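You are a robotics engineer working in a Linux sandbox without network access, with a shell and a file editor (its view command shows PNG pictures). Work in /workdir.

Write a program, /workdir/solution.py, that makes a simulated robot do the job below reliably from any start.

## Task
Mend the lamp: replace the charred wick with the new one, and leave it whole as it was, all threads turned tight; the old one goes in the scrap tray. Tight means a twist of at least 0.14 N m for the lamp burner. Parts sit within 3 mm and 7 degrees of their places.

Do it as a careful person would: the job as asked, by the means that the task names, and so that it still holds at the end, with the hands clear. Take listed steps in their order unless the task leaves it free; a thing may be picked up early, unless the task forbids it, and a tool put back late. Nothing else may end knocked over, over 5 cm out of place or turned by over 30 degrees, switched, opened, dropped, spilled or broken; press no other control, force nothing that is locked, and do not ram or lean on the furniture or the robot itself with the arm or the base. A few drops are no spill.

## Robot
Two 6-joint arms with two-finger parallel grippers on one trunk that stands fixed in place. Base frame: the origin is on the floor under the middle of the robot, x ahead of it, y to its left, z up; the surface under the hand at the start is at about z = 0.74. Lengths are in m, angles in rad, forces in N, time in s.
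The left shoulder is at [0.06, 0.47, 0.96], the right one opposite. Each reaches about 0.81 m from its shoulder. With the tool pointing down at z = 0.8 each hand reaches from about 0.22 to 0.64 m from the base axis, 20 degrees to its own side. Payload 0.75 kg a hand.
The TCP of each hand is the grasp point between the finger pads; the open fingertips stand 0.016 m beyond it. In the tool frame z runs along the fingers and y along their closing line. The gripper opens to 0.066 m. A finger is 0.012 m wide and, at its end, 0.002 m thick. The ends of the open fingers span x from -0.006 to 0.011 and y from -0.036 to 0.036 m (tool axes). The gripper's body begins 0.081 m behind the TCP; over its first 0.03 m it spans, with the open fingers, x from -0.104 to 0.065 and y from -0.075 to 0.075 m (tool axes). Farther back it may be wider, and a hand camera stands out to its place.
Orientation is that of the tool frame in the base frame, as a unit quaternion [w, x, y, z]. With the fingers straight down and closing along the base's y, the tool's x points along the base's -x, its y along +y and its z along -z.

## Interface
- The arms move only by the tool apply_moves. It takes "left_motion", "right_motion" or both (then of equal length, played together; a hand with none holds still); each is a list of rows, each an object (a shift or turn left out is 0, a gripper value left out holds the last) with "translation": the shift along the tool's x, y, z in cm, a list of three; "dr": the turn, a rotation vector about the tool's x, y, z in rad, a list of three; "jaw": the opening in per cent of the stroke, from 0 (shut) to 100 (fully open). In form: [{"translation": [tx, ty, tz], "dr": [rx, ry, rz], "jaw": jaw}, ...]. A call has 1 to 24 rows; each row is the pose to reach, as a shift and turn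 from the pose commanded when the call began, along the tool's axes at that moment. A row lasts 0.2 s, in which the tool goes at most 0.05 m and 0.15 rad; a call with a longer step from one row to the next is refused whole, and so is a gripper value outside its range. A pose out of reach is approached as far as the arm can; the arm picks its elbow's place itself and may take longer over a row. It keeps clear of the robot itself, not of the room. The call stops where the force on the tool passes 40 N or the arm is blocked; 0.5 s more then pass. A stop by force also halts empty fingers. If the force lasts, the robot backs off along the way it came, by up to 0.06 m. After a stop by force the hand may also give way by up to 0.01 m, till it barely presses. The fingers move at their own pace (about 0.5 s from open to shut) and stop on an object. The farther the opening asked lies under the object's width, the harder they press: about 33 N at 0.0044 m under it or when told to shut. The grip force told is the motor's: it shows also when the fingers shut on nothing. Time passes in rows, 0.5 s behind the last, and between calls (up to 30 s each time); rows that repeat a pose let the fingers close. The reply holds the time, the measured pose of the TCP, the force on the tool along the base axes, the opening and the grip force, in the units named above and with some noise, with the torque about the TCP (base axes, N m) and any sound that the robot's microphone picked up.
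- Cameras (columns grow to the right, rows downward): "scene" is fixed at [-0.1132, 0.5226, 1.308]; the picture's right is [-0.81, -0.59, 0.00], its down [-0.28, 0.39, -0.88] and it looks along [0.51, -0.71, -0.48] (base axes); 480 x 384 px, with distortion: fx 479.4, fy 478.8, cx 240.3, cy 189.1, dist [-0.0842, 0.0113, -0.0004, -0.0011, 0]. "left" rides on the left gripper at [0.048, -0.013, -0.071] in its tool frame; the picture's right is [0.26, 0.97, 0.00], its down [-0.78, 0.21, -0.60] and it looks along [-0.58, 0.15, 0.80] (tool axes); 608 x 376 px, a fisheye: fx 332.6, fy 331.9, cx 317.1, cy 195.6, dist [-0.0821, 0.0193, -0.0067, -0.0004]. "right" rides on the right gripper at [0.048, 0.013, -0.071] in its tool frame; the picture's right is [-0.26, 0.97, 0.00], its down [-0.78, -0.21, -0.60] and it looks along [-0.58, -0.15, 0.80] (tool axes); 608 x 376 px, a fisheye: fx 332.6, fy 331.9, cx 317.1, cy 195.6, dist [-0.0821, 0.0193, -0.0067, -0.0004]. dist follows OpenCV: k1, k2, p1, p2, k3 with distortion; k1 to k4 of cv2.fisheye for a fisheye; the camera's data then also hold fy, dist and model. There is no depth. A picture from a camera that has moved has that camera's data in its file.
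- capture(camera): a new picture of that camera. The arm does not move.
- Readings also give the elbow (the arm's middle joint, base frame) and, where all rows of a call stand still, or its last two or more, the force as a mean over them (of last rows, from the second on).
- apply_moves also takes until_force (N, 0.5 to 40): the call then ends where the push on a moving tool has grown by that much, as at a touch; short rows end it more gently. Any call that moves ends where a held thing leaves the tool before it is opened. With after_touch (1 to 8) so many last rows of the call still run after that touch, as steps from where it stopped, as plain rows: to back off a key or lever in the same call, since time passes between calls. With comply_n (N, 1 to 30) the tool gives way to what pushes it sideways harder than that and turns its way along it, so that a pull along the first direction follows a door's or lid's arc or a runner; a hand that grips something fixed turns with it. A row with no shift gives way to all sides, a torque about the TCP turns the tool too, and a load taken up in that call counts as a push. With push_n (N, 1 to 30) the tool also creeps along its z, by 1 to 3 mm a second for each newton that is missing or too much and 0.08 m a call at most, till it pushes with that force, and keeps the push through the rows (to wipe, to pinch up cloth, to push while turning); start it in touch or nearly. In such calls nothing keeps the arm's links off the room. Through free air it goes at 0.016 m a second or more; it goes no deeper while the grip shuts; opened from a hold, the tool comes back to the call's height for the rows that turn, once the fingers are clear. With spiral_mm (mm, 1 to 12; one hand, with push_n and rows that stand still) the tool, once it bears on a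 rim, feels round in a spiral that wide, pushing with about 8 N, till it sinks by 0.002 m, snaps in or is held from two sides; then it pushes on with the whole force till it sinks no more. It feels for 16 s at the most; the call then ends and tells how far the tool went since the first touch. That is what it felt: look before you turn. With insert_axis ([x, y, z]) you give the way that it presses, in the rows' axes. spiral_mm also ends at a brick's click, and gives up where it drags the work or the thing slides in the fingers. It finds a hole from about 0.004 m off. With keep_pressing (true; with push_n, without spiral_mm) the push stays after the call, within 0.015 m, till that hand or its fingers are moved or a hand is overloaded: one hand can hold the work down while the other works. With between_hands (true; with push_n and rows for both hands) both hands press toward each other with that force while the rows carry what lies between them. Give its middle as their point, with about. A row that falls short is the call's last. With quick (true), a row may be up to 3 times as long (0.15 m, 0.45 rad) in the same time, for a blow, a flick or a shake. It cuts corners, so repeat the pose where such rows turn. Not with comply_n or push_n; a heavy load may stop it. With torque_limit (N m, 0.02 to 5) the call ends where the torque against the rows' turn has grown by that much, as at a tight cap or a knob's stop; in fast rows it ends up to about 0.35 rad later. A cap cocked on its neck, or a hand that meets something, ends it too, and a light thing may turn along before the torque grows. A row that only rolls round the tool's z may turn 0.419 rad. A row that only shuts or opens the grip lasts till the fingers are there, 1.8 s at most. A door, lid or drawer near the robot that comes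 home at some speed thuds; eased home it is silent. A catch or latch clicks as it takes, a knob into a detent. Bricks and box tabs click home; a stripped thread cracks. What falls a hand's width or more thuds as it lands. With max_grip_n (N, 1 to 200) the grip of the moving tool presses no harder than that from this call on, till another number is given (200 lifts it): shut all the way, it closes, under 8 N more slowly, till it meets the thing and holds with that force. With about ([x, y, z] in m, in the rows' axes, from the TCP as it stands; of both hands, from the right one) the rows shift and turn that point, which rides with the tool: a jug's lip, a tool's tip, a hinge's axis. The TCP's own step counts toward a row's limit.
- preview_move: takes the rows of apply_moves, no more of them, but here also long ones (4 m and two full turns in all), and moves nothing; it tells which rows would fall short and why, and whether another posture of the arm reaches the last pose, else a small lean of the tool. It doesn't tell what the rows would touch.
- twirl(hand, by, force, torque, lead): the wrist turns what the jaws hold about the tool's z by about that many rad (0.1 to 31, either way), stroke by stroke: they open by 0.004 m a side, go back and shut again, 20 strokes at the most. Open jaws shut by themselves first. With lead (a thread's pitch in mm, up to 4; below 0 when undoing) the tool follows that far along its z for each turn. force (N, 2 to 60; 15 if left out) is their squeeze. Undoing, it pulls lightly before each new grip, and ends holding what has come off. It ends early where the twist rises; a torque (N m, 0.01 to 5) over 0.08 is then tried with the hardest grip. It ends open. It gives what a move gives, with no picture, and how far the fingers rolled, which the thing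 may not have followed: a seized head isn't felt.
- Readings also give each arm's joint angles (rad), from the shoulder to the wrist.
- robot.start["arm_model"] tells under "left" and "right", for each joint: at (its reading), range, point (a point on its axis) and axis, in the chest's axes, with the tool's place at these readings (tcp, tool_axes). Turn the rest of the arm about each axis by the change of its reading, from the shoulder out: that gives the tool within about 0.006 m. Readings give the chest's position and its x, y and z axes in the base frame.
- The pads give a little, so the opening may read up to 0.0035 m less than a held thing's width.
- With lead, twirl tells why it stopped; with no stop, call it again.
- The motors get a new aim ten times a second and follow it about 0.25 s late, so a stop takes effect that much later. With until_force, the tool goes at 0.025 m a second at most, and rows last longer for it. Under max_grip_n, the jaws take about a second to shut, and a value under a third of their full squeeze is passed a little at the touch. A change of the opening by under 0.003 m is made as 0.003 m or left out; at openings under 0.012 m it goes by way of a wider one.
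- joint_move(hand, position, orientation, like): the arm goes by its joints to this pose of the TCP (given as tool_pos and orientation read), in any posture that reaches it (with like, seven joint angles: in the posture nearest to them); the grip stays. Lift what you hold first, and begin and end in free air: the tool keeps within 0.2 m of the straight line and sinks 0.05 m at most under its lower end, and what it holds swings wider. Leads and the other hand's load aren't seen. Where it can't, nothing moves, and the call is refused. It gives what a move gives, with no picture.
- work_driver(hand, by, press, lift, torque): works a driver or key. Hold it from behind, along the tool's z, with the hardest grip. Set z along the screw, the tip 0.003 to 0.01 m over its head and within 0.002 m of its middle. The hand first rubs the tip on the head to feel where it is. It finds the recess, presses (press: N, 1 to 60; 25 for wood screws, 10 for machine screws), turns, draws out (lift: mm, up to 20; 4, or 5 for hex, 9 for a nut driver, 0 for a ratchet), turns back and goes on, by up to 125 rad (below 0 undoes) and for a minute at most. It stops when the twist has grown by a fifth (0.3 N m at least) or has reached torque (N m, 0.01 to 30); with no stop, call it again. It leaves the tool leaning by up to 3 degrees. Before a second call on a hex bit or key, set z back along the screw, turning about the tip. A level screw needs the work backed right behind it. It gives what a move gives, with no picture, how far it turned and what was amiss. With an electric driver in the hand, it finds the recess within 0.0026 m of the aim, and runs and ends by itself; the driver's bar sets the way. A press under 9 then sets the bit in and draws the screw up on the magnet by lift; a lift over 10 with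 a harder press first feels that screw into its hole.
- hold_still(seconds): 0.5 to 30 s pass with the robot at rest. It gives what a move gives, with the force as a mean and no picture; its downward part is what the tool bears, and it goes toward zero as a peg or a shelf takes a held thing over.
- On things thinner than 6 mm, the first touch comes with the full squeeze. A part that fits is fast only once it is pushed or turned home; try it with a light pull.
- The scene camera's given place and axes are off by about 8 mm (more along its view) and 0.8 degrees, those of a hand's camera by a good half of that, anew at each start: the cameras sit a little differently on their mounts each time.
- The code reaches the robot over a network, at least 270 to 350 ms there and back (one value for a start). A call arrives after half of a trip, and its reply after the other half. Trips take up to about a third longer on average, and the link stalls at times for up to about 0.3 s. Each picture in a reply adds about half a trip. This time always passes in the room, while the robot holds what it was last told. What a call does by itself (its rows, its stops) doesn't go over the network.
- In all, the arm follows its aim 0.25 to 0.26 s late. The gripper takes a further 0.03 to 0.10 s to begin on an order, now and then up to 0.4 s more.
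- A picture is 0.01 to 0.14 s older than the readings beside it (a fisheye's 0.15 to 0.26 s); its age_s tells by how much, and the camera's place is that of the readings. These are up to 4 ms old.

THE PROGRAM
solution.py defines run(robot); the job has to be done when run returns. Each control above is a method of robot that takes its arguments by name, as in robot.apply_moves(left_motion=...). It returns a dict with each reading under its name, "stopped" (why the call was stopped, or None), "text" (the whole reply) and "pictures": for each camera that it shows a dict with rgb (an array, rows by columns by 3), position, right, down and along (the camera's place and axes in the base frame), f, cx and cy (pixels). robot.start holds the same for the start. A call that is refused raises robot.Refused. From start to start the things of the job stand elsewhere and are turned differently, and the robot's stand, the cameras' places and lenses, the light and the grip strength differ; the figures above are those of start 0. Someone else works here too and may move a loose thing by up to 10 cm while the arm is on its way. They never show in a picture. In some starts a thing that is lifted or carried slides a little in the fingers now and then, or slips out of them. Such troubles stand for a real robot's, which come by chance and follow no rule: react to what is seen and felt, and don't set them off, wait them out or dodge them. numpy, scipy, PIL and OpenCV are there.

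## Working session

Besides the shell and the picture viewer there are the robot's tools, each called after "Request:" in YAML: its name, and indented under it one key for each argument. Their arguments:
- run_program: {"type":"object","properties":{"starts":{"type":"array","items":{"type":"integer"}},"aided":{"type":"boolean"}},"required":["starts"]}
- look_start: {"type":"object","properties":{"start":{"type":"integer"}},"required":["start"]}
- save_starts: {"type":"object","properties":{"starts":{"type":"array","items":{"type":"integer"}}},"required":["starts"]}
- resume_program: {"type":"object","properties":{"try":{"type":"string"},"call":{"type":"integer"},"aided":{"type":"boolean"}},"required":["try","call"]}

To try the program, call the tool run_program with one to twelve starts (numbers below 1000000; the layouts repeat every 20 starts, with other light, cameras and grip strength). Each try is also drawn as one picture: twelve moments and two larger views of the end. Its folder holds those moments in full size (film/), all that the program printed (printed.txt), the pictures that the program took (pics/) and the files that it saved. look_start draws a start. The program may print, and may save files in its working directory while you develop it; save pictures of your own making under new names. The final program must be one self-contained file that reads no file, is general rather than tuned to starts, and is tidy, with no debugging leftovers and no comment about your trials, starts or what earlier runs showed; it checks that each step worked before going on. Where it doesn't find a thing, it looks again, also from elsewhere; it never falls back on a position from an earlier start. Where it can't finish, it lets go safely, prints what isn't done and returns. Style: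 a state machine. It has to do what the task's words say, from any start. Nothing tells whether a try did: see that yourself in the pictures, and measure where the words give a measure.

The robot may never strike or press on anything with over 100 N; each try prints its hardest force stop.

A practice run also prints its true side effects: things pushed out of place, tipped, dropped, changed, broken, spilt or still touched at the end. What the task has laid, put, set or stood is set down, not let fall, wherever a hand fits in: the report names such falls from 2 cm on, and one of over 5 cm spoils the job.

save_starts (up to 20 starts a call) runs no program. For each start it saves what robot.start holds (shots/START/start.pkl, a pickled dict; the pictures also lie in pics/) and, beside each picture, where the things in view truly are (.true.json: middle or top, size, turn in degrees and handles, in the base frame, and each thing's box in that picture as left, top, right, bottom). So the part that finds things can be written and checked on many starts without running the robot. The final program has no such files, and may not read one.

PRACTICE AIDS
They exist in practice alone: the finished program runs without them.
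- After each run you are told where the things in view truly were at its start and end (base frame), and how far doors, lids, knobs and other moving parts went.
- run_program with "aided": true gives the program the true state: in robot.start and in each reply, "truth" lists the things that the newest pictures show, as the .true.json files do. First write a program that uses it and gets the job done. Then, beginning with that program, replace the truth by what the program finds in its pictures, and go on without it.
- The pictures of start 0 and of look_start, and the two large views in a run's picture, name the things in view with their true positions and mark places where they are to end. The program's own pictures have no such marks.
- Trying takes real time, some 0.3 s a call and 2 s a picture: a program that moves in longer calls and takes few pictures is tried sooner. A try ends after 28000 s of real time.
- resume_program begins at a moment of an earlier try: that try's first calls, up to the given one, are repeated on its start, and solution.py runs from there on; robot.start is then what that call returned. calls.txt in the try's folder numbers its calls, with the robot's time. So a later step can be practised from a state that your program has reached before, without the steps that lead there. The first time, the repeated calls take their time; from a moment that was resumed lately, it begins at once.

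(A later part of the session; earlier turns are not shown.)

View /workdir/runs/060_start192/film.png

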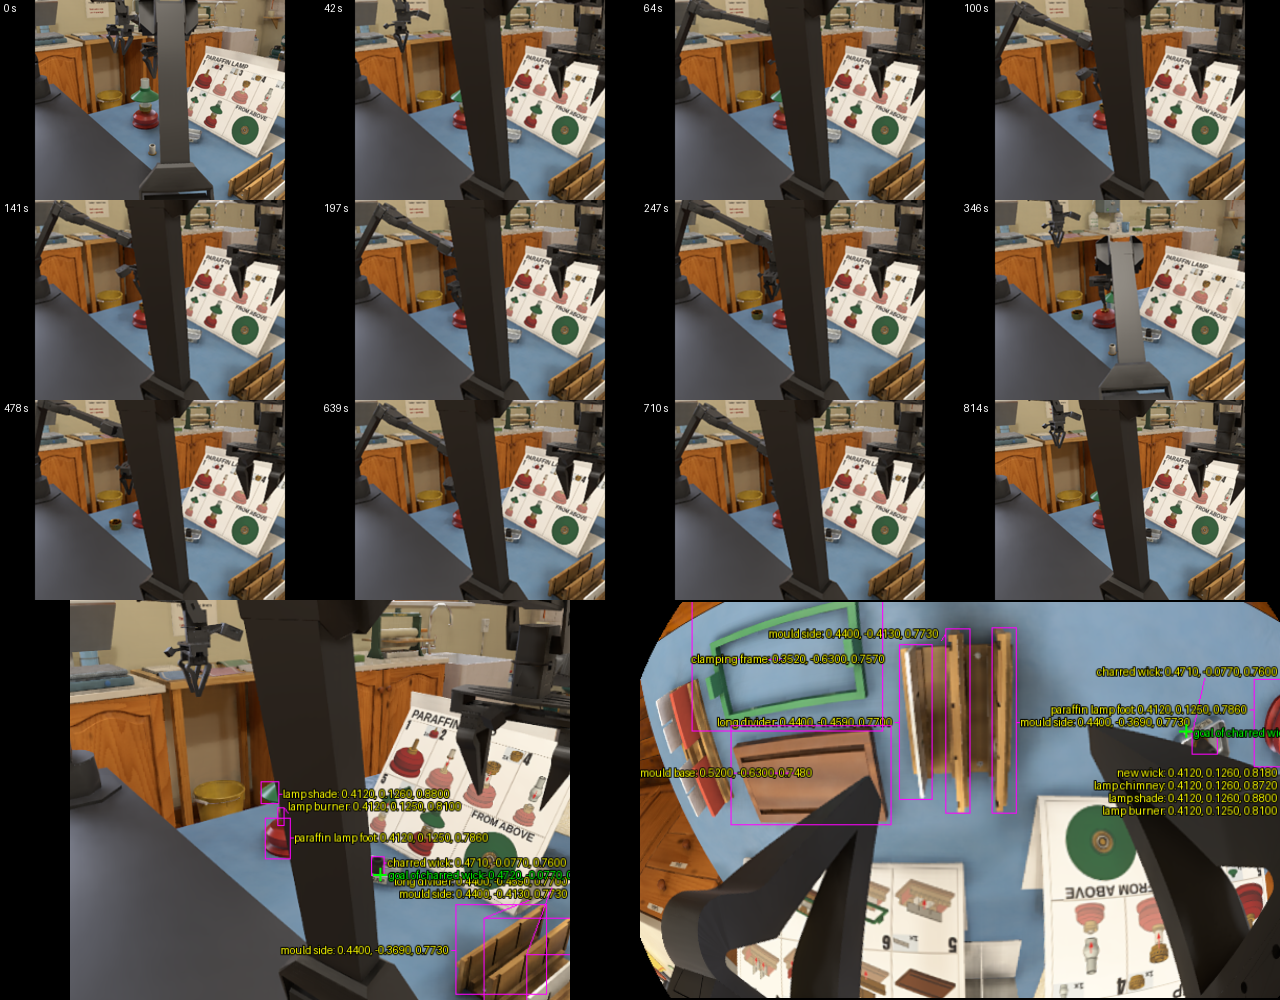

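View /workdir/view/a.png

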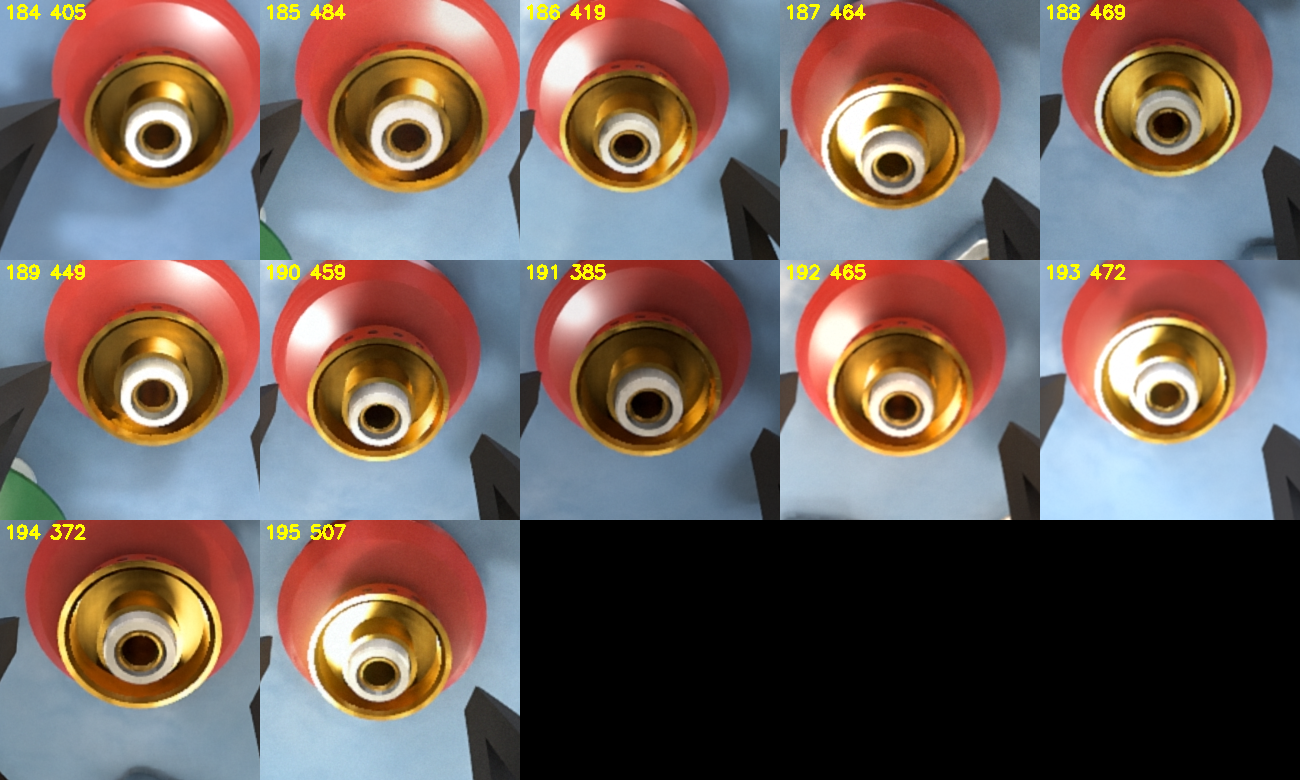

